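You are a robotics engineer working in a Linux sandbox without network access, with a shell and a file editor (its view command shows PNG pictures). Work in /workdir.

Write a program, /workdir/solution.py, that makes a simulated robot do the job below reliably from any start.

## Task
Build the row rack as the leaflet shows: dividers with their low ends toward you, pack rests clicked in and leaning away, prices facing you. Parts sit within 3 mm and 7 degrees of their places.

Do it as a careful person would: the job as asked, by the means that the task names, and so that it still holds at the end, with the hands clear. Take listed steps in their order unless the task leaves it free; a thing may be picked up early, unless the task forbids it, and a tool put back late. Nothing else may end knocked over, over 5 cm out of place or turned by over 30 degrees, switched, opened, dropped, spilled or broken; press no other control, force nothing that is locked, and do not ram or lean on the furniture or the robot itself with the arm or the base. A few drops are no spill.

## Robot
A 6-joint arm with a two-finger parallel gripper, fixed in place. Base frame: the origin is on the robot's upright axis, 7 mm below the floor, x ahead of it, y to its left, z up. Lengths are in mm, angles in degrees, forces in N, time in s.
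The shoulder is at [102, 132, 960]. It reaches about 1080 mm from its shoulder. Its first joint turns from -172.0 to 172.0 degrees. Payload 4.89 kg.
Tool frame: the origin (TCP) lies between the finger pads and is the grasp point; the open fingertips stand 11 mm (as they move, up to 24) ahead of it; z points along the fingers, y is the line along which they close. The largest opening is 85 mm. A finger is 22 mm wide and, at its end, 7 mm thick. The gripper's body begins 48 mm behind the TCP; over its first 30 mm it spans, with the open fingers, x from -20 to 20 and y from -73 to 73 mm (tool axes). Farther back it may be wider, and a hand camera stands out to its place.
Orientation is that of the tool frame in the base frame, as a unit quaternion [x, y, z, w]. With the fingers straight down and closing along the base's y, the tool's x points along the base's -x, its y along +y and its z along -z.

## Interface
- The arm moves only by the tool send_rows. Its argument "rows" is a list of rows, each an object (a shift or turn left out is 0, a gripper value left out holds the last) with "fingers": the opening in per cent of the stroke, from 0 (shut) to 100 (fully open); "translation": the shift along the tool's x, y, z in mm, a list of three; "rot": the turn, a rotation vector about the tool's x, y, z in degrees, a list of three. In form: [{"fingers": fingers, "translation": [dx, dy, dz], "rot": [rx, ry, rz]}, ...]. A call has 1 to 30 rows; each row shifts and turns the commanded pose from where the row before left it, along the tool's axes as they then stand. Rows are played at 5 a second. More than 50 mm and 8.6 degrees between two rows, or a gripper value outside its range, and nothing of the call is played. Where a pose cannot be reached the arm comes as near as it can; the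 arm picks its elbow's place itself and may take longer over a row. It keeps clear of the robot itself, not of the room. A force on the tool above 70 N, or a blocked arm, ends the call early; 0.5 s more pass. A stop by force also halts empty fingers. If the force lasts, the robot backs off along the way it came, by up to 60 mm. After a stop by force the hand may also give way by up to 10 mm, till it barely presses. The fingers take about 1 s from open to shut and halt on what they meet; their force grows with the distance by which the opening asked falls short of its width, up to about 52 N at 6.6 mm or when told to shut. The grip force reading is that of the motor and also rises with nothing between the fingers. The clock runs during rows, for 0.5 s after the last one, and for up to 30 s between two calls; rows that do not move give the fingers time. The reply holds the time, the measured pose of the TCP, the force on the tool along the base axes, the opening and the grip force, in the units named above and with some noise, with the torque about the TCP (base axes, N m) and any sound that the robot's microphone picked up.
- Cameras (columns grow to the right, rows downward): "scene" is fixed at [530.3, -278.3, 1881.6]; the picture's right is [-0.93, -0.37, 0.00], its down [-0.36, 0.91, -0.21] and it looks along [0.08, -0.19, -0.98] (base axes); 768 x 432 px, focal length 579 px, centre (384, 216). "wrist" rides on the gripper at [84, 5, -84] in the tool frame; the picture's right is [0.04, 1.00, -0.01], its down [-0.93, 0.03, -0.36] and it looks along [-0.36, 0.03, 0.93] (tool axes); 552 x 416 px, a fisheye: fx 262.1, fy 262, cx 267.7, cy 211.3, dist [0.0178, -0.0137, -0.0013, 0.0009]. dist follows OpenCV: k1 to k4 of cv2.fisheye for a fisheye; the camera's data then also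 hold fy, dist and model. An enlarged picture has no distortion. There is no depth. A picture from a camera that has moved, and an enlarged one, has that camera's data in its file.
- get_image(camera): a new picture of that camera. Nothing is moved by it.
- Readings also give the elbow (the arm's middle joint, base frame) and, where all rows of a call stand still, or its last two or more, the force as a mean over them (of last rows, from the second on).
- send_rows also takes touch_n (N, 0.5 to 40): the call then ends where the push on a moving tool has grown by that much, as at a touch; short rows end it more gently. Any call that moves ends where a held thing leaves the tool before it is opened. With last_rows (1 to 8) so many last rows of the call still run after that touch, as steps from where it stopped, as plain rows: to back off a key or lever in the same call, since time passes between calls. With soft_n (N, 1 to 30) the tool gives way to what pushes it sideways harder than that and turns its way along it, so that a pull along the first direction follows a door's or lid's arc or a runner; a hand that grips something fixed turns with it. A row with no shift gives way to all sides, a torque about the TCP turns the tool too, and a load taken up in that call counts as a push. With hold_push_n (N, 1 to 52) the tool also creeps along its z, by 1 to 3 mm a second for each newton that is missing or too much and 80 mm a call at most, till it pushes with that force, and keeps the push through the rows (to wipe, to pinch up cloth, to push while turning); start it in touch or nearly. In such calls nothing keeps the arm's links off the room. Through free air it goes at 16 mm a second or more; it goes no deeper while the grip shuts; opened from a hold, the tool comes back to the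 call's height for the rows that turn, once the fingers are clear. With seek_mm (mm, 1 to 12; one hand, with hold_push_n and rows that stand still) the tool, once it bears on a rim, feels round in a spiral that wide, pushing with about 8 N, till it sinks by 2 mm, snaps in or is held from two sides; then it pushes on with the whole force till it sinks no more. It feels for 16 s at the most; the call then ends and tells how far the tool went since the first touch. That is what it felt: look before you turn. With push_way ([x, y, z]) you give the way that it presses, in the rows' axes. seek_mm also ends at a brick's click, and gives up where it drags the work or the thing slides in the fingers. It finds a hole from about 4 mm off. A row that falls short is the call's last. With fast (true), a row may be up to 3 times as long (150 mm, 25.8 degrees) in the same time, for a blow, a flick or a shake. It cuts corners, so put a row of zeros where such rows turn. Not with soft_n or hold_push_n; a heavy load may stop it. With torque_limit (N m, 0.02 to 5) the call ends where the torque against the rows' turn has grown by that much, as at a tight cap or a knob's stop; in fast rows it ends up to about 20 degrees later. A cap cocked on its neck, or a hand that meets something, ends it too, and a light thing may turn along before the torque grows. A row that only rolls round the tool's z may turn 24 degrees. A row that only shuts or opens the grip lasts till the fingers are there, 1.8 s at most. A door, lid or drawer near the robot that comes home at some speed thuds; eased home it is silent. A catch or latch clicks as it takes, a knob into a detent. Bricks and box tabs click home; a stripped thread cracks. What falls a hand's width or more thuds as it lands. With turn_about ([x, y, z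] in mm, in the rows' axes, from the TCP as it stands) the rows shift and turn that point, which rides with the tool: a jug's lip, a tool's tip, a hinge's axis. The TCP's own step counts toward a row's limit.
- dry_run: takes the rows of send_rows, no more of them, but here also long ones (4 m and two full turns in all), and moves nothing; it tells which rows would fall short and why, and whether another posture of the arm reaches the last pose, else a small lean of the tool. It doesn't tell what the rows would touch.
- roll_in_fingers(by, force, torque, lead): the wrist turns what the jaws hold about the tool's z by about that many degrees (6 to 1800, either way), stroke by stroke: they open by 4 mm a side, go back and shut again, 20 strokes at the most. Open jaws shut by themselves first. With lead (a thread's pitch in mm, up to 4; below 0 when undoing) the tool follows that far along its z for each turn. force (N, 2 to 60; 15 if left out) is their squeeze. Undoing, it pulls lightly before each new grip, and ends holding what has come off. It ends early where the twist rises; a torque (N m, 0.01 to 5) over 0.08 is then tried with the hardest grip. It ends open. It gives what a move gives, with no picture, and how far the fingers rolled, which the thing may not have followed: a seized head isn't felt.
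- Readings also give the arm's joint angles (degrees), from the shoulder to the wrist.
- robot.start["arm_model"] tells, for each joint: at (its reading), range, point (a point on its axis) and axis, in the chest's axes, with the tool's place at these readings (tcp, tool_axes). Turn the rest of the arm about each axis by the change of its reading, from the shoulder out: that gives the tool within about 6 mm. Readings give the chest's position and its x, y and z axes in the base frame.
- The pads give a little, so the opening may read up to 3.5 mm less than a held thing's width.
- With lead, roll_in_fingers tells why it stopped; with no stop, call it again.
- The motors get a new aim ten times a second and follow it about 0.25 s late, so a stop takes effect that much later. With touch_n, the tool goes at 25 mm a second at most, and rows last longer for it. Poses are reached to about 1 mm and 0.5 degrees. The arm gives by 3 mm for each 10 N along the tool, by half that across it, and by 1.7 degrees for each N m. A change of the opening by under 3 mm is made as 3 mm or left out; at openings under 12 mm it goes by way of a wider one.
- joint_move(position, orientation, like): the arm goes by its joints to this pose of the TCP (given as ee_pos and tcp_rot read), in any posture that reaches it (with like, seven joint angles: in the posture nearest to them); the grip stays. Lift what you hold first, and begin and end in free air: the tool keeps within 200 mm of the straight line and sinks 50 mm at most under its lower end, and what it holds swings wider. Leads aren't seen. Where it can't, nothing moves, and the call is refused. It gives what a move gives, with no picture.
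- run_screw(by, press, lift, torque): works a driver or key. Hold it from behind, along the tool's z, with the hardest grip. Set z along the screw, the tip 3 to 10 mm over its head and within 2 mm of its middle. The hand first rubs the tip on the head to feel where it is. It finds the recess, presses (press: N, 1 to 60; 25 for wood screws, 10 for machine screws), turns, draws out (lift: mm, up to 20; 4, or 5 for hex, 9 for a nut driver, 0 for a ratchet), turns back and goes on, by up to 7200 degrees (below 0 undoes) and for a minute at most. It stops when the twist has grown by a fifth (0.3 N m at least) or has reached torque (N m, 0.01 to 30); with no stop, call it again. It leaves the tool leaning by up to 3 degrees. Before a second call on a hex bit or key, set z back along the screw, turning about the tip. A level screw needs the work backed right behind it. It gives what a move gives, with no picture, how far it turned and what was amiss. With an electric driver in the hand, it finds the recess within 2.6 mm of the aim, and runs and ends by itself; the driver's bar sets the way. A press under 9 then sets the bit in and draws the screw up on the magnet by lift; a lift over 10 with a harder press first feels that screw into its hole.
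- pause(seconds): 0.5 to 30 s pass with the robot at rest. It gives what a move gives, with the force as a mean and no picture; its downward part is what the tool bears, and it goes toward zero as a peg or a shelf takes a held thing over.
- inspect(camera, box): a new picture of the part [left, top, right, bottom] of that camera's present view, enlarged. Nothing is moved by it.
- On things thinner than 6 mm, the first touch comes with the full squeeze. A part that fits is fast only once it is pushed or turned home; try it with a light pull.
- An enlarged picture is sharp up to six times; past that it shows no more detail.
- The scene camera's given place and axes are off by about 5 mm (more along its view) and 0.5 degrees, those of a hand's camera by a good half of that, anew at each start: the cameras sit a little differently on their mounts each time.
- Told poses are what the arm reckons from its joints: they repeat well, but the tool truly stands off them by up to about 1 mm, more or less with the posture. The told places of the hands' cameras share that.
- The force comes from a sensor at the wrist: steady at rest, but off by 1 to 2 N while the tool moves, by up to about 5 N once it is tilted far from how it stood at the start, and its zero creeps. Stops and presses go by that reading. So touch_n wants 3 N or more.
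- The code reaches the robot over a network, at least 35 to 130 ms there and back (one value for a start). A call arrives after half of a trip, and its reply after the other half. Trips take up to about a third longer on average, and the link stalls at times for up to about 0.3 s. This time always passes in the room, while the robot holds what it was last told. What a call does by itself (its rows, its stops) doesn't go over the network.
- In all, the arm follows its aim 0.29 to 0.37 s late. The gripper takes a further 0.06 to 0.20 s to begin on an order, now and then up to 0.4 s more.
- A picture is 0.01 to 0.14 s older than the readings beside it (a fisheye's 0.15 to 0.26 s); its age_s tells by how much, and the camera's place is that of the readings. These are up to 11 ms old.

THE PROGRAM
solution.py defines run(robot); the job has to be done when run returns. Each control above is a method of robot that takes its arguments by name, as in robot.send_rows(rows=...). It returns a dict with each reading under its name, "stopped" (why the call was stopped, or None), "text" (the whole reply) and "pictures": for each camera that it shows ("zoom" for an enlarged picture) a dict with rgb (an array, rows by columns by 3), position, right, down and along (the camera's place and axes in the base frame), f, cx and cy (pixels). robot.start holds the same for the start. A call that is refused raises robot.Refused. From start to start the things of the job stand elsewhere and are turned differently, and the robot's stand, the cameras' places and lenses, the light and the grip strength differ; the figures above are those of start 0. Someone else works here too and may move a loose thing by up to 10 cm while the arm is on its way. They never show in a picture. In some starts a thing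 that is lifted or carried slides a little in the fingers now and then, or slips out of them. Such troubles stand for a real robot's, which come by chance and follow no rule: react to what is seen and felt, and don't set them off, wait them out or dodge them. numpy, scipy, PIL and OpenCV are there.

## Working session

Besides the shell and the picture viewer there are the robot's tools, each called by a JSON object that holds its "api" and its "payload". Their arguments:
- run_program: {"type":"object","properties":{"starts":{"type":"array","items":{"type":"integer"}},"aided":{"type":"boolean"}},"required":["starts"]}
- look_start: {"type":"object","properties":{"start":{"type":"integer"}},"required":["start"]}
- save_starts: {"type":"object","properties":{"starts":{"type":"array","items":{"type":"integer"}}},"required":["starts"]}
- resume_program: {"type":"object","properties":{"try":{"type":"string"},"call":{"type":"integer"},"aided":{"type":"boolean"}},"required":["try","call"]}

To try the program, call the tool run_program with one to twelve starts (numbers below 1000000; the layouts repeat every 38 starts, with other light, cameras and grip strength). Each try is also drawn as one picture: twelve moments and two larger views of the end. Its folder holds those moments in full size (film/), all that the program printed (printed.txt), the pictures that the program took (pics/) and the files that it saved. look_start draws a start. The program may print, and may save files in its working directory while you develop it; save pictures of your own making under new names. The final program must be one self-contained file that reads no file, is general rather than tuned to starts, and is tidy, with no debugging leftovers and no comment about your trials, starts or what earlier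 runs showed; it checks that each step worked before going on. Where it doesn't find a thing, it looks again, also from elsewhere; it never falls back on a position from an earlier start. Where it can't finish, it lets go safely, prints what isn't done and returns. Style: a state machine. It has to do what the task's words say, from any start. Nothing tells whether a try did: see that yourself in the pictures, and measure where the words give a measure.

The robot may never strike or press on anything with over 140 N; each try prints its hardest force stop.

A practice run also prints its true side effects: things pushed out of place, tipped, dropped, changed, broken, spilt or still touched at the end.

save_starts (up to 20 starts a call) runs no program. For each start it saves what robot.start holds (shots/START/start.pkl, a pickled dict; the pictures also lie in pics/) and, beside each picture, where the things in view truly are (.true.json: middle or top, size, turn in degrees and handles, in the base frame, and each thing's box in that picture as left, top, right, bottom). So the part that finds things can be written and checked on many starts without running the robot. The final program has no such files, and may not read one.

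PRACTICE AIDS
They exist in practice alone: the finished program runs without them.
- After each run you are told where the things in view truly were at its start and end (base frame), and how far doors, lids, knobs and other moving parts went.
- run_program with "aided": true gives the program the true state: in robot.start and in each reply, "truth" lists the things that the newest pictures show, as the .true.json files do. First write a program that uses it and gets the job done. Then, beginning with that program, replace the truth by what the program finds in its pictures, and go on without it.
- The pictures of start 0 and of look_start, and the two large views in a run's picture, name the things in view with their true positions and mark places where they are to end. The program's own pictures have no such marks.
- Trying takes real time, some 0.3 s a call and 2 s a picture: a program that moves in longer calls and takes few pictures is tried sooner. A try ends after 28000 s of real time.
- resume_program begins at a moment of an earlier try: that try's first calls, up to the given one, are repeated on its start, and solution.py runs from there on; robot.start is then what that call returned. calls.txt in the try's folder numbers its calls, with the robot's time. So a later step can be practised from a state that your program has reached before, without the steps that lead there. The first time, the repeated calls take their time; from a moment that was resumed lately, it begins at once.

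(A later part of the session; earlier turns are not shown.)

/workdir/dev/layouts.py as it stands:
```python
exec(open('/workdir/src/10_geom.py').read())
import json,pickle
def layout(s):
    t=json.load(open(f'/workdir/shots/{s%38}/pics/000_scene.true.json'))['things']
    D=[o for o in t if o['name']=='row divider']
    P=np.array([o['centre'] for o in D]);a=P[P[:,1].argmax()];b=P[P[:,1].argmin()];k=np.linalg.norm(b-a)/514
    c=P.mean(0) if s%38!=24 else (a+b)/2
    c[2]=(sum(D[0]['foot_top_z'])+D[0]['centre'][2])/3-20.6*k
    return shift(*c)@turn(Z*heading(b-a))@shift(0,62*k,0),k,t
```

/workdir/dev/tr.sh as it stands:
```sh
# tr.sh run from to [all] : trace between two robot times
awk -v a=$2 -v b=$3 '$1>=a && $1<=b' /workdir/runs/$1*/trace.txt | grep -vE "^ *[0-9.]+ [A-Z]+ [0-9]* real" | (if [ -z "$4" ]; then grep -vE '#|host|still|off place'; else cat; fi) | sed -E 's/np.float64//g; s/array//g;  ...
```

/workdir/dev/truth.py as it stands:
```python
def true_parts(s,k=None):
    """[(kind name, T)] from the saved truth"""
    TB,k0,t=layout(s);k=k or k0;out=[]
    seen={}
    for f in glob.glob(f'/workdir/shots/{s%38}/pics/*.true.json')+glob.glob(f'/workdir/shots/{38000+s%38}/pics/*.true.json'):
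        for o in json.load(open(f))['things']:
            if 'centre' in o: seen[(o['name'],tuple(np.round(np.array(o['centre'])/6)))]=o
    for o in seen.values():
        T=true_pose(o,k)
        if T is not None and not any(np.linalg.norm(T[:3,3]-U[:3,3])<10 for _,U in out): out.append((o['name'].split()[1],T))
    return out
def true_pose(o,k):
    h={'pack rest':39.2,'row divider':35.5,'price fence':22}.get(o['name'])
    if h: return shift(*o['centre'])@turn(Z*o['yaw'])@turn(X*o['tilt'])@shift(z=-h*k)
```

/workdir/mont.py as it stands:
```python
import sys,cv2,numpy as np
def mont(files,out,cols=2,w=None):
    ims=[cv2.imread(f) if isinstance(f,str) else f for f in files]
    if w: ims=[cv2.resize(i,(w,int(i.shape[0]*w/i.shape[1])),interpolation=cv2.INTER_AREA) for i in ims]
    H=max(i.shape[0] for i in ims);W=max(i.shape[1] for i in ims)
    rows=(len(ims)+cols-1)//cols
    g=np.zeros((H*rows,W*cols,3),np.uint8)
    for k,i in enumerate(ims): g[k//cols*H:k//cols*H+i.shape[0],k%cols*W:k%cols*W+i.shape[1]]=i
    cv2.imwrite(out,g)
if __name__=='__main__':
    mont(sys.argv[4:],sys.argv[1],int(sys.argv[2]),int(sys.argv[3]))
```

View /tmp/m.png

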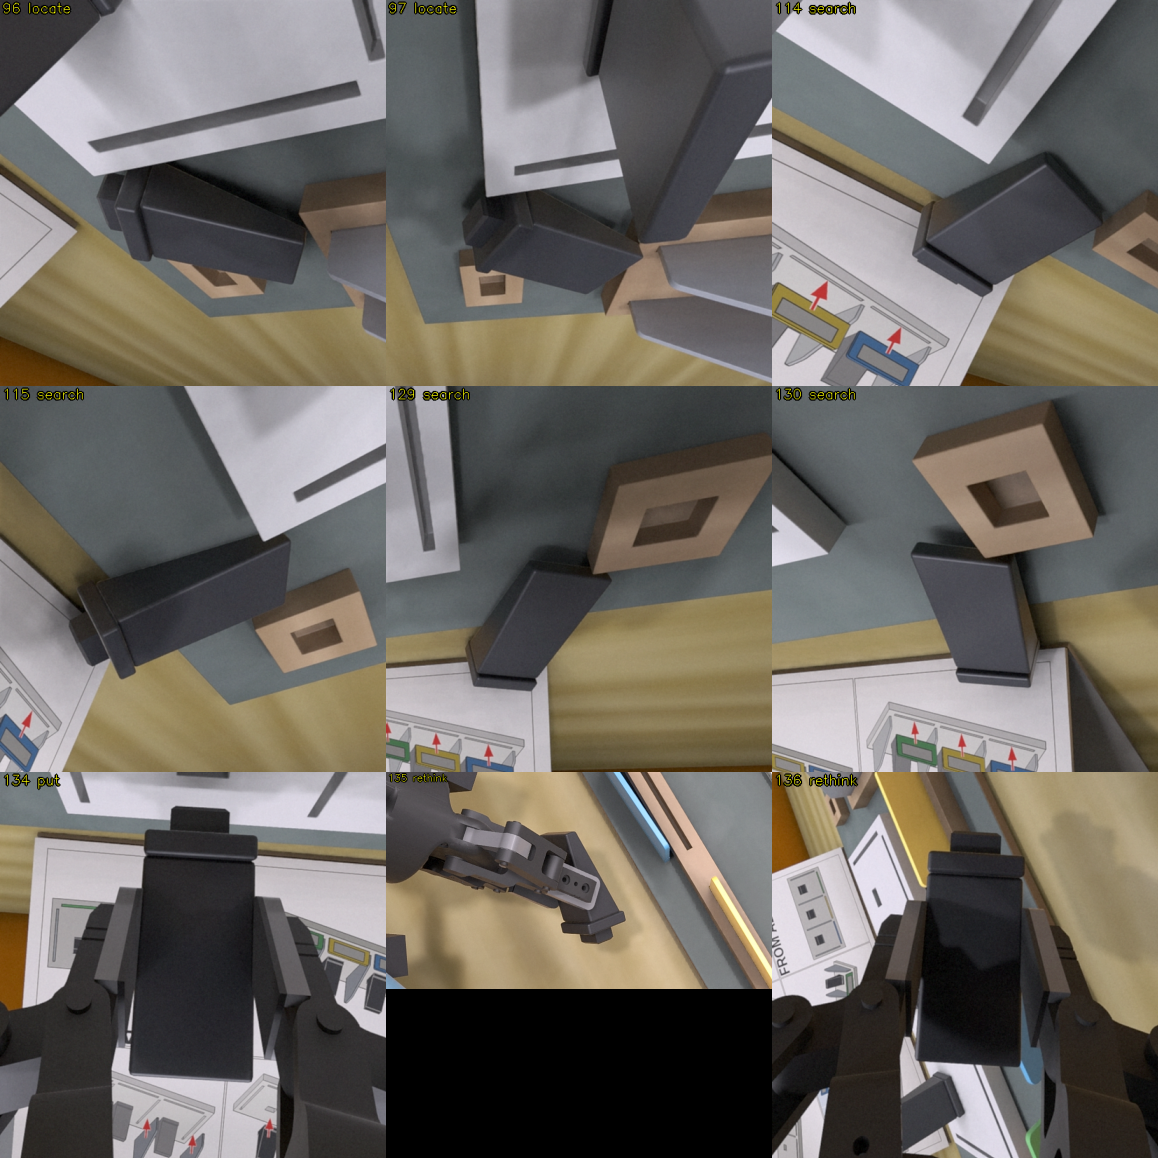

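```bash
cd /workdir && cat src/80_handle.py src/70_plan.py
```

```text
# --------------------------------------------------------------------------- taking a part and putting it down

SEATED = 5.5   # a part is in its hole once the hand is this near to where that would have it
PROBES = np.array([(0, 0), (0, -0.9), (0, 0.9), (0.9, 0), (-0.9, 0), (0, 0)])   # aims to try after meeting the rim


def still_there(view, world, part):
    """Whether a picture shows a part where it was measured."""
    others = world.things(part)
    T = refine([view], part.shape, part.T, (1, 1, 1, 1, 1, 1), (2, 1.5, 1), others)
    return support([view], part.shape, T, others) > 0.58 and gap(T, part.T)[0] < 4


def squared_up(held, grip):
    """A part's pose in the tool frame once the closing fingers have centred it and laid it against the pads."""
    off = held @ grip
    return shift(off[0, 3], 0, off[2, 3]) @ turn(Y * rotvec_of(off)[1]) @ inverse(grip)


def close_on(arm, kind, tool, grip):
    """From the hover over a part: goes down to it by feel and grips it."""
    out, width, flat, free = way_out(tool), kind.widths[grip], kind.by_edges[grip], arm.force
    reach = (tip_ahead(arm.opening) - tip_ahead(width)) * (tool[:3, 2] @ out)   # the tips sink as they close
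    if arm.line(shift(*-out * (reach + 3) * flat) @ tool, 4, touch_n=6):
        arm.ease(free)
        arm.nudge(out * (reach - (2 if flat else 0.4)))
        if (arm.tool[:3, 3] - tool[:3, 3]) @ out > (2.5 if flat else 4):
            raise Trouble("the fingers met something on the way to the part")
    arm.grip(max(width - 12, 0))
    if abs(arm.opening - width) > np.clip(0.17 * width, 1.5, 3.5):
        raise Trouble("the fingers did not close on the part")


def take(mover, part, tool, grip):
    """From the hover over a part: grips it and lifts it."""
    arm = mover.arm
    close_on(arm, part.kind, tool, grip)
    mover.load = Thing(part.shape, squared_up(inverse(arm.tool) @ part.T, part.kind.grips[grip]))
    part.T = None
    if arm.nudge(18 * Z, touch_n=15):
        part.T, mover.load = arm.tool @ mover.load.T, None
        raise Trouble("the part is stuck")


def fit_load(view, mover, guesses, slide, swivel):
    """The best of some guesses at the held part's pose in the hand, made exact within the play that the pads leave."""
    tool, shape, closing = mover.arm.tool, mover.load.shape, np.abs(mover.load.T[1, :3])
    sigma = (*(0.2 + slide * (1 - closing)), *(0.2 + swivel * closing))
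    fits = [refine([view], shape, tool @ held, sigma, (2, 1.5, 1, 0.7)) for held in guesses]
    return best_of(Match(support([view], shape, T, slack=0.5), inverse(tool) @ T) for T in fits)


def measure_load(view, mover, part):
    """Finds the held part's pose in the hand, in a picture from the present pose."""
    tool, load = mover.arm.tool, mover.load
    poses = [tool @ turn(Y * angle) @ load.T for angle in range(-15, 16, 3)]
    hits = search([view], load.shape, part.likeness, poses, disc(24, 1.5) @ tool[:3, [0, 2, 1]].T, 1.5, keep=4)
    return fit_load(view, mover, [load.T, *(inverse(tool) @ T for _, T in hits)], 3, 3)


def show_load(mover, eyes, part):
    """Holds the part's side up to the scene camera and measures how it sits in the fingers."""
    arm, world, eye = mover.arm, mover.world, eyes.scene_camera[:3, 3]
    poses = np.array([world.on_board(x, -230, z) @ turn(Z * yaw) @ frame(X, -Z) @ turn(X * lean) @ shift(z=-30)
                      for x in (-100, 50, 200) for z in (60, 100, 150) for yaw in range(0, 360, 15) for lean in (-50, 50)])
    poses = poses[mover.airy(poses, arm.hand(arm.opening), world.terrain())]
    q, spare = arm.kinematics.solve(poses)
    sight = unit(eye - poses[:, :3, 3])
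    links = np.linalg.norm(np.cross(arm.kinematics.spheres(q) - eye, sight[:, None]), axis=2).min(axis=1)
    cost = np.abs(q - arm.joints).max(axis=1) + 60 * ramp(spare, 8, 0) + 0.5 * poses[:, 2, 3]
    cost += 600 * ramp(np.abs(dot(sight, poses[:, :3, 1])), 0.8, 0.5) + 600 * ramp(links, 140, 60)
    mover.travel(poses[np.argsort(cost)[:6]])
    corners = apply(arm.tool @ mover.load.T, part.shape.corners)
    from_afar = measure_load(eyes.zoom("scene", corners, 25), mover, part)
    if from_afar.score < 0.4:
        raise Trouble("it can't be seen how the part sits in the fingers")
    guesses = [shift(x) @ from_afar.T for x in (0, -1.5, 1.5)]   # the scene camera's own place is not exact
    mover.load.T = fit_load(eyes.zoom("wrist", corners, 25), mover, guesses, 1.5, 0).T


def bring_over(mover, eyes, part, place):
    """Carries the part over a place and checks from there where the hole is and how the part sits in the fingers."""
    arm, load = mover.arm, mover.load
    mover.travel([shift(*place.up * (place.depth + 25)) @ place.T @ inverse(load.T)])
    if place.depth:
        view = eyes.zoom("wrist", apply(place.T, part.shape.corners), 50)
        if not track_host([view], mover, place.host, 12):
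            find_hosts(mover, eyes)
            raise Trouble("the place has been moved")
    if part.kind.name == "pack rest":
        held = measure_load(eyes.zoom("wrist", apply(arm.tool @ load.T, part.shape.corners), 15), mover, part)
        if held.score > SEEN and max(gap(held.T, load.T)) > 3:
            show_load(mover, eyes, part)
            mover.travel([shift(*place.up * (place.depth + 25)) @ place.T @ inverse(load.T)])


def lower(mover, place):
    """Lowers the part onto its place, feeling for the hole if it meets the rim; tells whether it got there."""
    arm, seated = mover.arm, place.T @ inverse(mover.load.T)

    def height():
        return (arm.tool[:3, 3] - seated[:3, 3]) @ place.up

    arm.line(shift(*place.up * (place.depth + 22)) @ seated)
    if not place.depth:
        arm.line(shift(*-6 * place.up) @ seated, 2.5, touch_n=4)
        return height() < 15
    for aside in PROBES @ place.host.T[:3, :2].T:
        if not arm.line(shift(*aside + place.up * (place.depth + 4)) @ seated, 4, settle=0, touch_n=8):
            arm.line(shift(*aside - 6 * place.up) @ seated, 2.5, touch_n=6)
        if abs(height() - place.depth - 0.5) > 2:
            break
    if SEATED < height() < place.depth + 2.5:
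        arm.push(-place.up, 9, seek_mm=3)
    return -SEATED < height() < SEATED


def click_in(arm, place, free):
    """Presses a pack rest till it snaps in; tells whether it did, by the sound or else by a light pull."""
    for newtons in (20, 30, 40, 50):
        if "snap" not in arm.heard:
            arm.push(-place.up, newtons)
    arm.ease(free)
    if "snap" in arm.heard or arm.nudge(5 * place.up, 0.7, touch_n=5):
        return True
    arm.nudge(-7 * place.up, 2, touch_n=6)
    return False


def let_go(mover, part):
    """Opens the fingers and draws them clear of the part."""
    arm = mover.arm
    if mover.load:
        part.T, mover.load = arm.tool @ mover.load.T, None
    arm.grip(arm.opening + CLEARANCE)
    arm.nudge(HOVER * way_out(arm.tool), 10)
    arm.settle_aim()


def set_aside(mover, part, attitude):
    """Puts the held part down on a free spot of the table, with the tool tilted as in a given pose."""
    arm, world, terrain = mover.arm, mover.world, mover.world.terrain()
    spots = [world.on_board(x, -260, TABLE_TOP)[:3, 3] for x in (100, 0, 200, -100, 300)]
    spots.sort(key=lambda spot: terrain.above(spot + disc(70, 5)).min() < -3)
    mover.travel([shift(*spot + 110 * Z) @ turn(Z * yaw) @ pose(attitude[:3, :3])
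                  for spot in spots for yaw in (0, -45, 45, -90, 90)])
    arm.nudge(-110 * Z, 4, touch_n=4)
    let_go(mover, part)


# --------------------------------------------------------------------------- planning how a part gets home
# A part that can't be set in with the grip that lifts it is put down on the way and taken anew: one hop each time.

HOVER = 40.0      # how far off a grip or a place the hand stops to look
HOP_COST = 70.0
LEANS = (0, -7, 7, -14, 14)   # a loose plate squares itself up to fingers that lean this much

Hop = collections.namedtuple("Hop", "cost tool grip place", defaults=(np.inf, None, None, None))


class Place:
    """A pose for a part on the base or the board, sunk some depth into a hole."""

    def __init__(self, host, at, orientation, depth):
        scale = host.shape.scale
        self.host, self.local, self.depth = host, shift(*scale * np.array(at)) @ orientation, scale * depth

    @property
    def T(self):
        return self.host.T @ self.local

    @property
    def up(self):
        return self.host.T[:3, 2]


def kit_parts(world, arm, colours):
    """The parts, with the places where each may sit, in the order of the leaflet's steps."""
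    def homes(holes, yaw):
        return [Place(world.base, (*at, -SLOT_DEPTH), turn(Z * yaw), SLOT_DEPTH) for at in holes]

    rest, divider, fence = (kind(world.scale, arm) for kind in (rest_kind, divider_kind, fence_kind))
    sockets, slots = homes(SOCKETS, 0), homes(DIVIDER_SLOTS, 90)
    return [*(Part(rest, blackness, sockets) for _ in sockets), *(Part(divider, greyness, slots) for _ in slots),
            *(Part(fence, hue_likeness(colour), [home]) for colour, home in zip(colours, homes(FENCE_SLOTS, 0)))]


def stopovers(world, kind):
    """Groups of places to put a part down on its way; from each group it can go on to an earlier one."""
    board, flips = world.board, [np.eye(4), turn(Z * 180)]
    if kind.name == "pack rest":
        groups = [[Place(board, (*at, HOLDER_TOP - SLOT_DEPTH), flip, SLOT_DEPTH) for at in REST_HOLDERS for flip in flips],
                  [Place(world.base, (*at, -SLOT_DEPTH), flips[1], SLOT_DEPTH) for at in SOCKETS]]
    else:
        slots = [(at, flip @ turn(Z * 90)) for at in DIVIDER_HOLDERS for flip in flips]
        slots += [(at, flip) for at in FENCE_HOLDERS for flip in flips if kind.name == "fence"]
        half = kind.shape.corners[:, 0].max()
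        ends = [shift(-7, 0, half) @ turn(-Y * 90)] if kind.name == "divider" else [
            shift(-side * kind.shape.middle[2], 0, half) @ turn(Y * side * 90) for side in (-1, 1)]
        groups = [[Place(board, (*at, HOLDER_FLOOR), along @ stance, 12.3) for at, along in slots for stance in stances]
                  for stances in ([np.eye(4)], ends)]
    spots = sorted(grid(range(-150, 251, 100), (-240, -300), [TABLE_TOP]).tolist(), key=lambda at: abs(at[0] - 100))
    return groups + [[Place(board, at, turn(Z * yaw) @ lying, 0) for yaw in range(0, 360, 30) for lying in kind.lying]
                     for at in spots]


def way_out(tools):
    """The direction nearest to straight up in which open fingers leave a part."""
    closing = tools[..., :3, 1]
    return unit(Z - closing * closing[..., 2:])


def leaned(angle):
    """Leans the hand toward one of its fingers, about their tips."""
    return shift(z=17 - 0.3 * abs(angle)) @ turn(X * angle) @ shift(z=-17)


def grip_costs(arm, terrain, kind, T, wanted, lean=0):
    """How awkward each of the wanted grips is on a part at pose T; infinite where the hand can't get there."""
    costs = np.full(len(kind.grips), np.inf)
    tools = T @ kind.grips @ leaned(lean)
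    wanted = wanted & (tools[:, 2, 2] < 0.05) & (np.abs(tools[:, 2, 1]) < np.where(kind.by_edges, 0.14, 0.8))
    for width in np.unique(kind.widths[wanted]):
        chosen = np.flatnonzero(wanted & (kind.widths == width))
        hand, cost = arm.hand(width, width + CLEARANCE), np.zeros(len(costs))
        for distance in (0, HOVER / 2, HOVER + 20):
            poses = tools[chosen]
            poses[:, :3, 3] += distance * way_out(poses)
            q, spare = arm.kinematics.solve(poses)
            good = (spare > 0) & terrain.clears_links(arm.kinematics.spheres(q))
            chosen, poses, spare = chosen[good], poses[good], spare[good]
            room = terrain.room(poses, hand)
            own = arm.hand(width + CLEARANCE).shape.distance(apply(inverse(poses) @ T, kind.probes))
            cost[chosen] = np.maximum(cost[chosen], 50 * ramp(room, 9, 0) ** 2 + 30 * ramp(spare, 6, 0))
            chosen = chosen[(room >= 0) & (own.min(axis=1, initial=9) > 1)]
        costs[chosen] = cost[chosen] + 0.15 * angle_between(tools[chosen, :3, 2], -Z)
    costs += 600 * np.abs(tools[:, 2, 1]) * kind.by_edges
    for off in (inverse(bad) @ tools for bad in arm.bad_poses):
        costs += 40 * ramp(np.linalg.norm(off[:, :3, 3], axis=1) + 0.5 * angle_between(off[:, :3, 2], Z), 30, 0)
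    return costs


def vacant(terrain, shape, place):
    """Whether nothing but its host is where a part would be at a place."""
    points = apply(place.T, shape.points)
    proud = apply(place.local, shape.points)[:, 2]
    proud = proud - proud.min() - place.depth
    return terrain.above(points[proud > -0.5], 2 if place.depth else len(MARGINS) - 1).min() > -2.5


def ways_home(arm, world, part, takes):
    """For each grip, what its cheapest way home costs and where that leads first; takes tells which grips matter."""
    kind, terrain = part.kind, world.terrain(but=part)
    others = [apply(other.T, other.kind.bulk) for other in world.things(part) if other in world.parts]
    homes = [home for home in part.homes
             if all(kind.shape.distance(apply(inverse(home.T), points)).min() > 1 for points in others)]
    homes.sort(key=lambda home: gap(home.T, arm.tool if part.T is None else part.T)[0])
    onward, targets = np.full(len(takes), np.inf), np.full(len(takes), None)
    for stage, group in enumerate([homes, *stopovers(world, kind)]):
        if np.min(takes + onward) < (min(stage, 3) + 0.3) * 1.3 * HOP_COST:
            break
        known = onward.copy()
        for rank, place in enumerate(group):
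            if stage == 0 or vacant(terrain, kind.shape, place):
                wanted = np.isfinite(takes) | np.isfinite(known) | (place.depth > 0)
                here = grip_costs(arm, terrain, kind, place.T, wanted)
                here = here + kind.costs + (HOP_COST + np.min(here + known) if stage else 5 * rank)
                targets[here < onward], onward = place, np.minimum(here, onward)
    return onward, targets


def plan_hop(arm, world, part):
    """How awkward it is to take a part, with which tool pose and grip, and where to; no place if there is no way."""
    kind, terrain = part.kind, world.terrain(but=part)
    takes = np.array([grip_costs(arm, terrain, kind, part.T, (kind.widths < 2 * PLATE) | (lean == 0), lean) + 8 * abs(lean)
                      for lean in LEANS])
    if np.isinf(takes).all():
        return Hop()
    onward, targets = ways_home(arm, world, part, takes.min(axis=0))
    lean, grip = np.unravel_index(np.argmin(takes + onward), takes.shape)
    if np.isinf(takes[lean, grip] + onward[grip]):
        return Hop()
    return Hop(takes[lean, grip], part.T @ kind.grips[grip] @ leaned(LEANS[lean]), grip, targets[grip])
```

```bash
cd /workdir && cat dev/lib.py dev/hook.py dev/v.py
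```

```text
import pickle,json,os,sys,glob,time
sys.path.insert(0,'/workdir')
for _f in sorted(glob.glob('/workdir/src/*.py')): exec(compile(open(_f).read(),_f,'exec'))
exec(open('/workdir/dev/layouts.py').read().split('\n',1)[1])
from mont import mont
np.set_printoptions(suppress=True,precision=2,linewidth=170)
class FakeRobot:
    def __init__(s,st): s.start=st
def start_of(s): return pickle.load(open(f'/workdir/shots/{s}/start.pkl','rb'))
def draw(view,things,others=(),gain=.8,text=''):
    im=np.ascontiguousarray((255*(view.rgb[:,:,::-1]/255)**gain).astype('u1'))
    for k,t in enumerate(things):
        if t.T is None: continue
        for p in outline_in(view,t.shape,t.T,[o for o in others if o is not t])[2]:
            cv2.circle(im,tuple((p*16).round().astype(int)),14,[(0,0,255),(0,255,0),(255,0,255),(255,255,0)][k%4],-1,cv2.LINE_AA,4)
    cv2.putText(im,text,(3,18),0,.65,(0,0,0),4);cv2.putText(im,text,(3,18),0,.65,(0,255,255),1)
    return im
def load(run,fresh=False):
    d=glob.glob(f'/workdir/runs/{run}*')[0];s=int(d.split('start')[1]);L=pickle.load(open(d+'/log.pkl','rb'))
    st=L.get('start') or start_of(s);arm=Arm(FakeRobot(st));eyes=Eyes(arm.robot,arm)
    if not fresh and 'mounts' in L:
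        for k in eyes.mounts: eyes.mounts[k][:]=L['mounts'][k]
    def view(i):
        e=L['log'][i];p=dict(e['picture']);p['rgb']=cv2.imdecode(np.fromfile(d+'/pics.bin','u1',p['rgb'][1],offset=p['rgb'][0]) if isinstance(p['rgb'],tuple) else p['rgb'],1)
        arm.tool,arm.opening,arm.joints=e['tool'],e['opening'],e['joints'];arm.aim=arm.tool
        v=eyes.view('scene' if np.linalg.norm(p['position']-e['tool'][:3,3])>200 else 'wrist',p);v.tag=e['tag'];v.index=i;return v
    L['view']=view;L['tagged']=lambda *t:[view(i) for i,e in enumerate(L['log']) if e['tag'] in t];L['eyes']=eyes;L['arm']=arm;L['s']=s
    if 'tints' in L and not fresh:
        for k in eyes.tints: eyes.tints[k][:]=L['tints'][k]
    elif 'base' in L and not fresh:
        white=apply(L['base'],grid(range(-140, 141, 7), range(-35, 51, 7), [0]))
        for tint in eyes.tints.values():
            rgb=np.vstack([v.colours(white[v.shows(white)]) for v in L['tagged']('survey')[1:] if v.tint is tint]);rgb = rgb[rgb.max(axis=1) <= max(245, np.percentile(rgb.max(axis=1), 30))]
            tint*=np.median(rgb/rgb.mean(axis=1,keepdims=True).clip(1),axis=0)
    return L
exec(open('/workdir/dev/truth.py').read())
def world_at(L,i):
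    """world as it was when picture i was taken"""
    e=L['log'][i];w=World(e['world'][0],L['scale']);w.board.T=e['world'][1];w.leaflet=Thing(leaflet_shape(420,L['leaflet'][1]),L['leaflet'][0]);w.clutter=L['clutter']
    w.parts=kit_parts(w,L['arm'],L['colours'])
    for p,T in zip(w.parts,e['world'][2]): p.T=T
    if len(e['world'])>3:
        w.clutter=e['world'][3]
        for p,h in zip(w.parts,e['world'][4]): p.home=None if h is None else p.homes[h]
    return w,(w.parts[e['part']] if e['part'] is not None else None)
def six(D): return np.r_[D[:3,3],rotvec_of(D)].round(1)


import pickle,time,builtins,traceback
np.set_printoptions(suppress=True,precision=2,linewidth=170)
PICS=open('pics.bin','wb');LOG=[];TAG=[''];B=[None];NOW=[0];TRACE=open('trace.txt','w');SNAP=[];T0=time.time()
def note(*a): builtins.print('%6.1f'%NOW[0],*a,file=TRACE,flush=True)
def print(*a): note('!!',*a);builtins.print(*a)
def six(D): return np.r_[D[:3,3],rotvec_of(D)].round(1)
def brd(T): return six(inverse(B[0].mover.world.board.T)@T)
_vi=View.__init__
def _logged(self,picture,mount,tint,arm):
    _vi(self,picture,mount,tint,arm);self.index=len(LOG)
    p=dict(picture);png=cv2.imencode('.png',np.asarray(picture['rgb']))[1];p['rgb']=(PICS.tell(),len(png));PICS.write(png.tobytes());PICS.flush();m=B[0].mover;w=m.world
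    LOG.append(dict(tag=TAG[0],picture=p,tool=arm.tool,opening=arm.opening,joints=arm.joints,load=m.load and m.load.T,
        world=w and (w.base.T,w.board.T,[q.T for q in w.parts],w.clutter,[q.homes.index(q.home) if q.home else None for q in w.parts]),part=w.parts.index(B[0].part) if w and B[0].part in w.parts else None))
View.__init__=_logged
def wrap(name,after):
    f=globals()[name]
    def g(*a,**k):
        pre=after(*a,**k);next(pre)
        r=f(*a,**k)
        try: pre.send(r)
        except StopIteration: pass
        except Exception: note('HOOK Error',traceback.format_exc())
        return r
    globals()[name]=g
def _w(name): return lambda f: wrap(name,f)
@_w('best_match')
def _(views,world,part,guesses):
    s,T,_=yield
    if TAG[0]!='stock' or 1: note('  match %.2f'%s,[v.index for v in views][:4],None if T is None else brd(T),'vs guess',None if T is None else six(inverse(guesses[0])@T))
@_w('turn_by_price')
def _(v,w,p):
    r=yield
    note('  price',p.price_seen)
@_w('read_leaflet')
def _(*a):
    r=yield
    B[0].colours=r;note('  hues',np.angle(r,deg=True))
LAST=[0]
@_w('support')
def _(*a,**k):
    r=yield
    LAST.append(r)
@_w('track_host')
def _(views,mover,host,radius):
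    T=host.T;r=yield
    note('  host',r,[v.index for v in views],np.array(LAST[-3:]),six(inverse(T)@host.T))
@_w('still_there')
def _(view,*a):
    r=yield
    note('  still',r,view.index,'%.2f'%LAST[-1])
@_w('fit_load')
def _(view,mover,*a):
    s,T,_=yield
    note('  load %.2f'%s,view.index,'in tool',np.r_[T[:3,3]-mover.load.T[:3,3],rotvec_of(T@inverse(mover.load.T))].round(1))
@_w('plan_drag')
def _(arm,world,part,c):
    t=time.time();r=yield
    note('  drag',None if r is None else (len(r),brd(r[0])[:3],brd(r[-1])[:3],six(r[-1]@inverse(r[0]))[5]),'%.1fs'%(time.time()-t))
@_w('plan_hop')
def _(arm,world,part):
    t=time.time();c,tool,g,pl=yield
    if pl: note('  plan %.0f grip'%c,g,'w %.0f cost %.0f tilt %.0f ->'%(part.kind.widths[g],part.kind.costs[g],angle_between(tool[:3,2],-Z)),'home' if pl in part.homes else 'stop',pl.local[:3,3].round(),'tilt %.0f'%angle_between((pl.T@part.kind.grips[g])[:3,2],-Z),'%.1fs'%(time.time()-t))
@_w('lower')
def _(mover,place):
    REF[0]=place.T@inverse(mover.load.T);r=yield
    note('  lower',r,six(inverse(place.T)@mover.arm.tool@mover.load.T))
@_w('take')
def _(mover,part,tool,grip):
    REF[0]=tool;r=yield
    note('  took',six(mover.load.T@part.kind.grips[grip]))
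@_w('click_in')
def _(*a):
    r=yield
    note('  click',r)
REF=[None];CALLS=[0]
class Spy:
    def __init__(s,r): s.r=r;s.start=r.start;s.Refused=r.Refused
    def __getattr__(s,n):
        def f(**k):
            if n=='send_rows': k=tamper(k)
            r=getattr(s.r,n)(**k);NOW[0]=r.get('t',NOW[0]);CALLS[0]+=1
            if n=='send_rows' and (REF[0] is not None or (TAG[0] in('drag','slide') and len(k)>1) or r.get('stopped') or r.get('heard')):
                d=(np.array(r['ee_pos'])-REF[0][:3,3])@B[0].world.board.T[:3,:3] if REF[0] is not None else ''
                note('     #%d'%CALLS[0],len(k['rows']),{a:b for a,b in k.items() if a not in('rows','push_way')} or '',np.round(d,1) if len(d) else '','F',np.round(r.get('mean force',r['force']),1),'o',r['opening'],(r.get('stopped') or '')[:42],r.get('heard') or '')
            if n=='dry_run' and 'fall short' in r['text']: note('     dry',r['text'][:200].replace('\n',' '))
            return r
        return f
def tamper(k): return k
_travel=Mover.travel
def _t(self,*a,**k): REF[0]=None;return _travel(self,*a,**k)
Mover.travel=_t
for _s in State:
    _n=_s.name.lower()
    if hasattr(Builder,_n):
        def _m(self,f=getattr(Builder,_n),n=_n):
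            TAG[0]=n;note(n.upper(),self.world.parts.index(self.part) if self.part else '','real %.0f'%(time.time()-T0));r=f(self)
            if n=='judge' and self.hop and self.hop.place and self.part.T is not None and gap(self.hop.place.T,self.part.T)[0]<30: note('  off place',six(inverse(self.hop.place.T)@self.part.T))
            return r
        setattr(Builder,_n,_m)
def run(robot):
    b=B[0]=Builder(Spy(robot))
    try: b.run()
    except Exception: note(traceback.format_exc());raise
    finally:
        w=b.mover.world;out=dict(log=LOG,start=robot.start,mounts=b.eyes.mounts,tints=b.eyes.tints,colours=getattr(b,'colours',None))
        if w: out.update(base=w.base.T,board=w.board.T,scale=w.scale,clutter=w.clutter,leaflet=(w.leaflet.T,w.leaflet.shape.scale))
        import resource;note('peak MB',resource.getrusage(0).ru_maxrss//1024,'cpu',time.process_time())
        pickle.dump(out,open('log.pkl','wb'))
exec(open('/workdir/dev/lib.py').read())
# v.py run "indices" cols [o] : logged pictures, with the part's pose as known at the next picture
L=load(sys.argv[1]);ims=[];idx=list(eval(sys.argv[2]));sc=float(sys.argv[5]) if len(sys.argv)>5 else .7
for i in idx:
    v=L['view'](i);th=[]
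    if len(sys.argv)>4 and sys.argv[4]=='o':
        w,p=world_at(L,i);e=L['log'][i];th=[Thing(p.shape,e['tool']@e['load']) if e['load'] is not None else p]
    ims.append(cv2.resize(draw(v,th,text=f'{i} {v.tag}'),None,fx=sc*552/v.size[0],fy=sc*552/v.size[0],interpolation=cv2.INTER_AREA))
mont(ims,'/tmp/m.png',int(sys.argv[3]))
```

```bash
cd /workdir && cat src/30_vision.py
```

```text
# --------------------------------------------------------------------------- pictures

BINS = 8          # edge directions that the coarse search tells apart
BORDER = 120      # cells of padding round an evidence map
GRADES = 500      # whole numbers to a unit of tone, in the blurred copies that are kept of a picture
UNSEEN = 0.3      # evidence granted to an edge that no picture shows


def camera_pose(picture):
    axes = np.column_stack([picture["right"], picture["down"], picture["along"]])
    return pose(Rotation.from_matrix(axes).as_matrix(), picture["position"])


def sample(image, uv):
    """The image's values at a table of sub-pixel places."""
    uv = uv.astype(np.float32)
    return cv2.remap(image, uv[..., 0], uv[..., 1], cv2.INTER_LINEAR, borderMode=cv2.BORDER_REPLICATE)


class View:
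    """A picture without distortion, its camera, and what of the robot stands in its way."""

    def __init__(self, picture, mount, tint, arm):
        self.rgb, self.blurred = np.asarray(picture["rgb"], np.uint8), {}
        self.size = np.array(self.rgb.shape[1::-1])
        self.f, self.centre = picture["f"], np.array([picture["cx"], picture["cy"]]) - 0.5
        self.told, self.mount, self.tint = camera_pose(picture), mount, tint
        self.in_front = [Thing(arm.hand(arm.opening).shape, arm.tool)]
        self.spheres = arm.kinematics.spheres(arm.joints[None])[0]

    @property
    def tone(self):
        return np.sqrt(self.rgb.astype(np.float32) + 4)

    @property
    def camera(self):
        return self.told @ twist(self.mount)

    @property
    def eye(self):
        return self.camera[:3, 3]

    def project(self, points, camera=None):
        seen = apply(inverse(self.camera if camera is None else camera), points)
        return self.f * seen[..., :2] / np.maximum(seen[..., 2:], 1) + self.centre

    def rays(self, uv):
        return np.insert((uv - self.centre) / self.f, 2, 1, axis=-1) @ self.camera[:3, :3].T

    def magnification(self, point):
        """Pixels to a millimetre at a point."""
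        return self.f / max(apply(inverse(self.camera), point)[2], 0.5 * np.linalg.norm(point - self.eye))

    def shows(self, points, others=()):
        """Which points lie in the picture with neither the robot nor other things before them."""
        uv, eye = self.project(points), self.eye
        shown = np.all((uv > 3) & (uv < self.size - 4), axis=-1)
        points = points[shown]
        along = unit(points - eye) @ (self.spheres - eye).T
        beside = dot(self.spheres - eye, self.spheres - eye) - along ** 2
        clear = ~np.any((along > 0) & (beside < LINK_RADIUS ** 2), axis=-1)
        for thing in self.in_front:
            clear &= ~thing.hides(eye, points, grow=1.0)
        for thing in others:
            clear &= ~thing.hides(eye, points)
        shown[shown] = clear
        return shown

    def colours(self, points):
        uv = np.clip(np.round(self.project(points)), 0, self.size - 1).astype(int)
        return self.rgb[uv[..., 1], uv[..., 0]] / self.tint

    def evidence(self, likeness, cell, known):
        """Coarse maps (0 to 255) of the edges in each direction, and last of a likeness, in cells of some pixels.

        Edges at the known pixels belong to other things and count no more than those that are out of sight.
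        """
        def shrink(image):
            image = cv2.GaussianBlur(image, (0, 0), max(0.45 * cell, 0.6))
            size = tuple(np.ceil(self.size / cell).astype(int).tolist())
            return cv2.warpAffine(image, np.eye(2, 3) / cell, size, borderMode=cv2.BORDER_REPLICATE)

        tone = shrink(self.tone)
        gx, gy = (cv2.Sobel(tone, cv2.CV_32F, *order) / 4 for order in ((1, 0), (0, 1)))
        xx, xy, yy = dot(gx, gx), dot(gx, gy), dot(gy, gy)
        strength = np.sqrt(np.hypot(xx - yy, 2 * xy))
        strength = np.maximum(strength - 0.75 * cv2.GaussianBlur(strength, (0, 0), 1.5), 0)
        strength = strength / (strength + 0.45)
        taken = np.zeros(strength.shape, np.uint8)
        taken[tuple(np.minimum(np.round(known[:, ::-1] / cell), np.array(taken.shape) - 1).astype(int).T)] = 1
        strength = np.where(cv2.dilate(taken, None), np.minimum(strength, UNSEEN), strength)
        direction = np.arctan2(2 * xy, xx - yy) / 2
        maps = [strength * np.cos(direction - np.pi * b / BINS) ** 8 for b in range(BINS)]
        maps = [np.maximum(m, 0.7 * cv2.dilate(m, None)) for m in maps] + [likeness(shrink(self.rgb) / self.tint)]
        maps = np.pad(maps, ((0, 0), (BORDER, BORDER), (BORDER, BORDER)), constant_values=UNSEEN)
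        return (255 * maps).astype(np.uint8)

    def edges_near(self, uv, normals, reach, darkening):
        """Offsets (pixels) and strengths of the best edges along the normals; some have to darken that way."""
        step = max(1, round(reach / 12))
        if step not in self.blurred:
            self.blurred[step] = np.int16(GRADES * cv2.GaussianBlur(self.tone, (0, 0), 0.8 * step))
        tone = self.blurred[step]
        offsets = np.arange(-int(reach / step) - 2, int(reach / step) + 3) * step
        line = uv[:, None] + normals[:, None] * offsets[:, None]
        profile = sum(sample(tone, line + aside * normals[:, None, ::-1] * (1, -1)) for aside in (-2.5, 0, 2.5))
        slope = (profile[:, 2:] - profile[:, :-2]) / (3 * GRADES)
        strength = np.linalg.norm(slope, axis=2)
        left, mid, right = strength[:, :-2], strength[:, 1:-1], strength[:, 2:]
        peak = (mid >= left) & (mid >= right) & ~(darkening[:, None] & (slope[:, 1:-1].sum(axis=2) > 0))
        best = (peak * np.sqrt(mid) * np.exp(-(offsets[2:-2] / reach) ** 2)).argmax(axis=1)
        left, mid, right, peak = (a[np.arange(len(best)), best] for a in (left, mid, right, peak))
        between = np.clip(0.5 * (left - right) / np.minimum(left - 2 * mid + right, -1e-6), -1, 1)
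        return offsets[2:-2][best] + step * between, mid * peak


class Eyes:
    """Takes enlarged pictures of places, and keeps how each camera is found to sit and to tint what it sees."""

    def __init__(self, robot, arm):
        self.robot, self.arm = robot, arm
        self.lenses = robot.start["pictures"]
        self.mounts = {"wrist": np.zeros(6), "scene": np.zeros(6)}
        self.tints = {"wrist": np.ones(3), "scene": np.ones(3)}

    @property
    def scene_camera(self):
        return camera_pose(self.lenses["scene"]) @ twist(self.mounts["scene"])

    def pixels(self, camera, points):
        """Where points fall in a camera's whole picture, and that picture's size."""
        lens = self.lenses[camera]
        seen = apply(inverse(self.scene_camera if camera == "scene" else self.arm.tool @ self.arm.camera), points)
        angle = np.minimum(np.arctan2(np.linalg.norm(seen[..., :2], axis=-1), seen[..., 2]), 0.9)
        radius = np.tan(angle) if camera == "scene" else angle
        uv = lens["f"] * unit(seen[..., :2]) * radius[..., None] + (lens["cx"], lens["cy"])
        return uv, np.array(np.shape(lens["rgb"])[1::-1])

    def view(self, camera, picture):
        return View(picture, self.mounts[camera], self.tints[camera], self.arm)

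    def whole_scene(self):
        return self.view("scene", self.robot.get_image(camera="scene")["pictures"]["scene"])

    def zoom(self, camera, points, margin=10.0):
        """An enlarged picture that holds the points with some millimetres around them."""
        around = np.reshape(points, (-1, 1, 3)) + margin * np.vstack([np.eye(3), -np.eye(3)])
        uv, size = self.pixels(camera, around.reshape(-1, 3))
        low, high = np.clip(uv.min(axis=0), 0, size), np.clip(uv.max(axis=0), 0, size)
        widest = size if camera == "scene" else np.full(2, 0.9 * size.min())
        half = widest / 2 * np.clip(((high - low) / widest).max(), 0.17, 1)
        centre = np.clip((low + high) / 2, half, size - half)
        box = np.round([*(centre - half), *(centre + half)]).astype(int).tolist()
        return self.view(camera, self.robot.inspect(camera=camera, box=box)["pictures"]["zoom"])


# --------------------------------------------------------------------------- matching shapes to pictures

def outline_in(view, shape, T, others, camera=None):
    """The edge points of a shape that a view shows: their numbers, weights, pixels and outward normals."""
    weights = shape.salience(apply(inverse(T), view.eye))
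    points = apply(T, shape.points)
    chosen = np.flatnonzero(weights)
    chosen = chosen[view.shows(points[chosen], others)]
    uv, along, out = (view.project(points[chosen] + d[chosen] @ T[:3, :3].T, camera)
                      for d in (0 * points, shape.tangents, (shape.side_a + shape.side_b) * (1, 1, 0)))
    normals = unit(along - uv)[:, ::-1] * (1, -1)
    return chosen, weights[chosen], uv, normals * np.where(dot(normals, out - uv) < 0, -1, 1)[:, None]


def fit(views, shape, model, sigma, reaches, others=(), white=False):
    """Fits unknowns x with the spreads sigma to the edges seen; model(x) gives the shape's and the cameras' poses.

    Edges are looked for within each of the reaches (mm) in turn. A white shape's top outshines what borders it.
    """
    sigma = np.asarray(sigma, float)
    x = np.zeros(len(sigma))
    for reach in reaches:
        T, cameras = model(x)
        matches = []
        for i, view in enumerate(views):
            chosen, weights, uv, normals = outline_in(view, shape, T, others, cameras[i])
            if len(chosen):
                zoom = view.magnification(apply(T, shape.points[chosen].mean(axis=0)))
                offsets, strength = view.edges_near(uv, normals, max(2.5, reach * zoom), shape.on_top[chosen] & white)
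                weights = np.where(shape.on_top[chosen], 1.0, 0.2) if white else weights
                matches.append((i, shape.points[chosen], uv + normals * offsets[:, None], normals / max(zoom, 2.0),
                                weights * ramp(strength, 0.1, 0.5)))
        if not matches:
            break

        def misses(values):
            placed, seen_from = model(values)
            return np.concatenate([dot(views[j].project(apply(placed, points), seen_from[j]) - found, across)
                                   for j, points, found, across, _ in matches])

        trust = np.concatenate([match[-1] for match in matches])
        miss = misses(x)
        slopes = np.column_stack([(misses(x + 1e-3 * axis) - miss) / 1e-3 for axis in np.eye(len(x))])
        for _ in range(4):
            weighted = slopes.T * (2 * trust / (1 + (miss / (0.7 * reach)) ** 2) ** 2)
            step = np.linalg.solve(weighted @ slopes + np.diag(sigma ** -2), weighted @ miss + x / sigma ** 2)
            x, miss = x - step, miss - slopes @ step
    return x


def refine(views, shape, T, sigma, reaches, others=(), white=False):
    """The pose near T that fits the pictures; sigma is the freedom along and about the shape's own axes."""
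    cameras = [view.camera for view in views]

    def model(x):
        return T @ shift(*shape.middle) @ twist(x) @ shift(*-shape.middle), cameras

    return model(fit(views, shape, model, sigma, reaches, others, white))[0]


def support(views, shape, T, others=(), white=False, slack=0.7):
    """The share of a shape's visible edges that the pictures bear out to within some slack (mm)."""
    found, expected = 0.0, 5.0
    for view in views:
        chosen, weights, uv, normals = outline_in(view, shape, T, others)
        if len(chosen):
            pixels = max(1.0, slack * view.magnification(apply(T, shape.points[chosen].mean(axis=0))))
            offsets, strength = view.edges_near(uv, normals, 3 * pixels, shape.on_top[chosen] & white)
            found += weights @ (ramp(np.abs(offsets), 1.6 * pixels, 0.8 * pixels) * ramp(strength, 0.15, 0.45))
            expected += weights.sum()
    return found / expected


def clearest(views, point, count):
    """The views that show a point's surroundings largest."""
    around = point + grid((-20, 20), (-20, 20), [0])
    worth = [view.shows(around).mean() * view.magnification(point) for view in views]
    return [views[i] for i in np.argsort(worth)[::-1][:count] if worth[i] > 0]


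def resemblance(views, likeness, points, others=()):
    """The mean likeness with which the pictures show each of some points."""
    total, count = np.zeros(len(points)), np.full(len(points), 0.3)
    for view in views:
        shown = view.shows(points, others)
        total += shown * likeness(view.colours(points))
        count += shown
    return total / count


def search(views, shape, likeness, poses, offsets, cell, others=(), keep=6, count=72):
    """Tries each pose at each offset against coarse edge and colour maps; gives the best that differ."""
    poses = np.asarray(poses)
    middles = apply(poses, shape.middle)
    middle = middles.mean(axis=0)
    inner = shape.points[np.linspace(0, len(shape.points) - 1, count // 3).astype(int)]
    inner = apply(poses, 0.6 * inner + 0.4 * shape.points.mean(axis=0))
    batches = np.array_split(np.arange(len(poses)), len(poses) // 64 + 1)
    counted = np.full((len(poses), len(offsets)), count / 3, np.float32)
    total = 255 * UNSEEN * counted
    for view in views:
        uv = view.project(middle + offsets)
        inside = np.flatnonzero(np.all((uv > 0) & (uv < view.size), axis=1))
        if not len(inside):
            continue
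        focus = middle + offsets[inside].mean(axis=0)
        pixels = max(cell * view.magnification(focus), 0.8)
        known = [outline_in(view, other.shape, other.T, [o for o in others if o is not other])[2] for other in others]
        maps = view.evidence(likeness, pixels, np.vstack([np.zeros((0, 2)), *known]))
        stride = np.array([1, maps.shape[2]])
        tiles = np.round((middle + offsets[inside] - focus) / min(0.18 * np.linalg.norm(focus - view.eye), 100 * cell))
        groups = [inside[np.all(tiles == tile, axis=1)] for tile in np.unique(tiles, axis=0)]
        for members, batch in itertools.product(groups, batches):
            here = offsets[members].mean(axis=0)
            salience = shape.salience(apply(inverse(poses[batch]), view.eye - here)[:, None]).cumsum(axis=1)
            chosen = np.array([np.searchsorted(row, (np.arange(count) + 0.5) / count * row[-1]) for row in salience])
            probes = np.concatenate([apply(poses[batch], shape.points[chosen]), inner[batch]], axis=1) + here
            at = view.project(probes)
            along = view.project(apply(poses[batch], (shape.points + shape.tangents)[chosen]) + here) - at[:, :count]
            layer = np.full(at.shape[:2], BINS)
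            layer[:, :count] = np.round(np.arctan2(along[..., 0], -along[..., 1]) * BINS / np.pi) % BINS
            cells = layer * maps[0].size + np.round(at / pixels + BORDER).astype(int) @ stride
            moves = view.project(middles[batch, None] + offsets[members]) - view.project(middles[batch, None] + here)
            moves = np.round(moves / pixels).astype(int) @ stride
            for i, shown in enumerate(view.shows(probes, others)):
                total[batch[i], members] += maps.take(cells[i, shown, None] + moves[i], mode="clip").sum(0, np.uint16)
                counted[batch[i], members] += shown.sum()
    scores, best = total / counted / 255, []
    while len(best) < keep and scores.max() > 0:
        i, j = np.unravel_index(scores.argmax(), scores.shape)
        best.append((float(scores[i, j]), shift(*offsets[j]) @ poses[i]))
        turned = np.abs(poses[:, :3, :3] - poses[i, :3, :3]).max(axis=(1, 2))
        scores[np.ix_(turned < 0.3, np.linalg.norm(offsets - offsets[j], axis=1) < 4 * cell)] = 0
    return best
```

```bash
cd /workdir && python dev/v.py 040_start114031 "132,133,134,135,136,137,138,139,140" 3 o 0.9; sh dev/tr.sh 040_start114031 800 935 a | cut -c1-170
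```

```text
 806.9 match 0.75 [129, 130, 131] [-174.5 144.6 -8.7 -27.5 -104.1 125.7] 
 806.9 plan 7 grip 522 w 34 cost 24 tilt 45 -> home [101. 18. -10.] tilt 35 0.2s
 819.6 still True 132 0.82
 822.9 #455 12 {'touch_n': 6} [ 0.5 -0.6 0.1] F [-0.1 2.7 2.1] o 45.2 
 824.5 #456 1 [ 0.6 -0.7 0.3] F [-0.2 2.7 2.4] o 34.3 
 826.4 #457 4 {'touch_n': 15} [ 0.9 0.4 18.2] F [-0.3 2.2 1.1] o 34.3 
 826.4 took [0.2 0. 0.4 0. 0.2 0. ]
 835.3 host True [133] [0.97 0.97 0.32] [-0.4 -0.4 0.1 0. -0. 0.1]
 835.3 load 0.79 134 in tool [-1.2 0. 0.3 0.1 -2.4 -0.1]
 837.1 #463 3 [ 0.3 -0.5 32.5] F [0.2 1.7 1. ] o 34.3 
 838.9 #464 5 {'touch_n': 8} [ 0.5 -0.3 14.9] F [0.2 1.5 1.2] o 34.3 
 840.1 #465 10 {'touch_n': 6} [ 0.3 -0.6 14.6] F [0.2 2.4 1.5] o 34.3 st 3: the force on the tool ch 
 840.1 lower False [ 0.3 -0.6 14.6 -0.1 -0.1 -0. ]
 842.1 #466 6 [ 0.5 -0.6 54.8] F [-0.1 2. 0.4] o 34.3 
 842.1 !! PUT: the pack rest did not go in
 846.7 load 0.50 135 in tool [ 5.7 0. 1.5 0. 17.1 0. ]
 846.7 load 0.73 136 in tool [ 4.6 -0.2 0.9 0. 17.1 -0. ]
 852.3 host True [137] [0.98 0.05 0.34] [ 0. 0.2 0.1 0. -0. -0.1]
 852.3 load 0.77 138 in tool [ -3.7 0. -3.4 0.1 -16.1 -0.1]
 858.2 load 0.50 139 in tool [1.4 0. 0.7 0. 0.1 0. ]
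 858.2 load 0.74 140 in tool [-0. -0.2 0.3 -0. 0.2 0. ]
 865.1 #481 3 [-1.1 -0.6 32.3] F [0.5 2.5 1.2] o 34.0 
 866.8 #482 5 {'touch_n': 8} [-1. -0.2 14.8] F [0.7 2.1 3.7] o 34.0 
 868.1 #483 10 {'touch_n': 6} [-0.4 -0.1 13.9] F [-0.2 2.1 0.8] o 34.0 st 3: the force on the tool ch 
 868.1 lower False [-0.3 0.1 14. 0.2 -0.1 -0.1]
 870.1 #484 6 [-0.5 0.1 54.3] F [0.3 2.6 0.8] o 34.0 
 870.1 !! PUT: the pack rest did not go in
 880.5 host True [141, 142, 143] [0.78 0.78 0.57] [ 0.6 -0.1 -0. 0. -0. -0. ]
 880.5 host True [141, 142, 143] [0.93 0.93 0.61] [ 0.6 -0. -0. 0. -0. -0.1]
 895.1 load 0.48 144 in tool [ 5.3 0.1 3.4 -0. 3.9 0.1]
 895.1 load 0.69 145 in tool [ 4.7 0.2 2.4 -0.1 3.9 0.2]
 900.9 host True [146] [0.98 0.05 0.53] [-0.3 -0.4 0.1 0. -0. -0. ]
 900.9 load 0.78 147 in tool [ -0.8 -0.1 0.3 0. -14.9 -0.1]
 906.6 load 0.48 148 in tool [ 5.3 0. 1.3 -0. 4.3 0. ]
 906.6 load 0.68 149 in tool [ 4.7 -0. 0.7 0. 4.3 0. ]
 913.9 #508 3 [ 0. 0.5 31.6] F [0.2 2.7 1.2] o 34.0 
 915.7 #509 5 {'touch_n': 8} [-0.1 0.4 18.4] F [0.4 2.8 1.2] o 34.0 st 5: the force on the tool ch 
 915.7 lower False [-0.2 0. 18.2 -0.4 0.1 0.1]
 917.9 #510 7 [ 0.1 -0.2 59. ] F [0.3 2.5 0.3] o 34.0 
 917.9 !! PUT: the pack rest did not go in
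 927.3 #518 12 F [-1.4 0.1 0.2] o 21.1 st 8: the held thing left the thud
 927.3 !! RETHINK: the part slipped out of the fingers
 935.0 match 0.19 [152, 153, 154] [ 92.5 21.2 -16. -4.1 3.2 1.1] 
```

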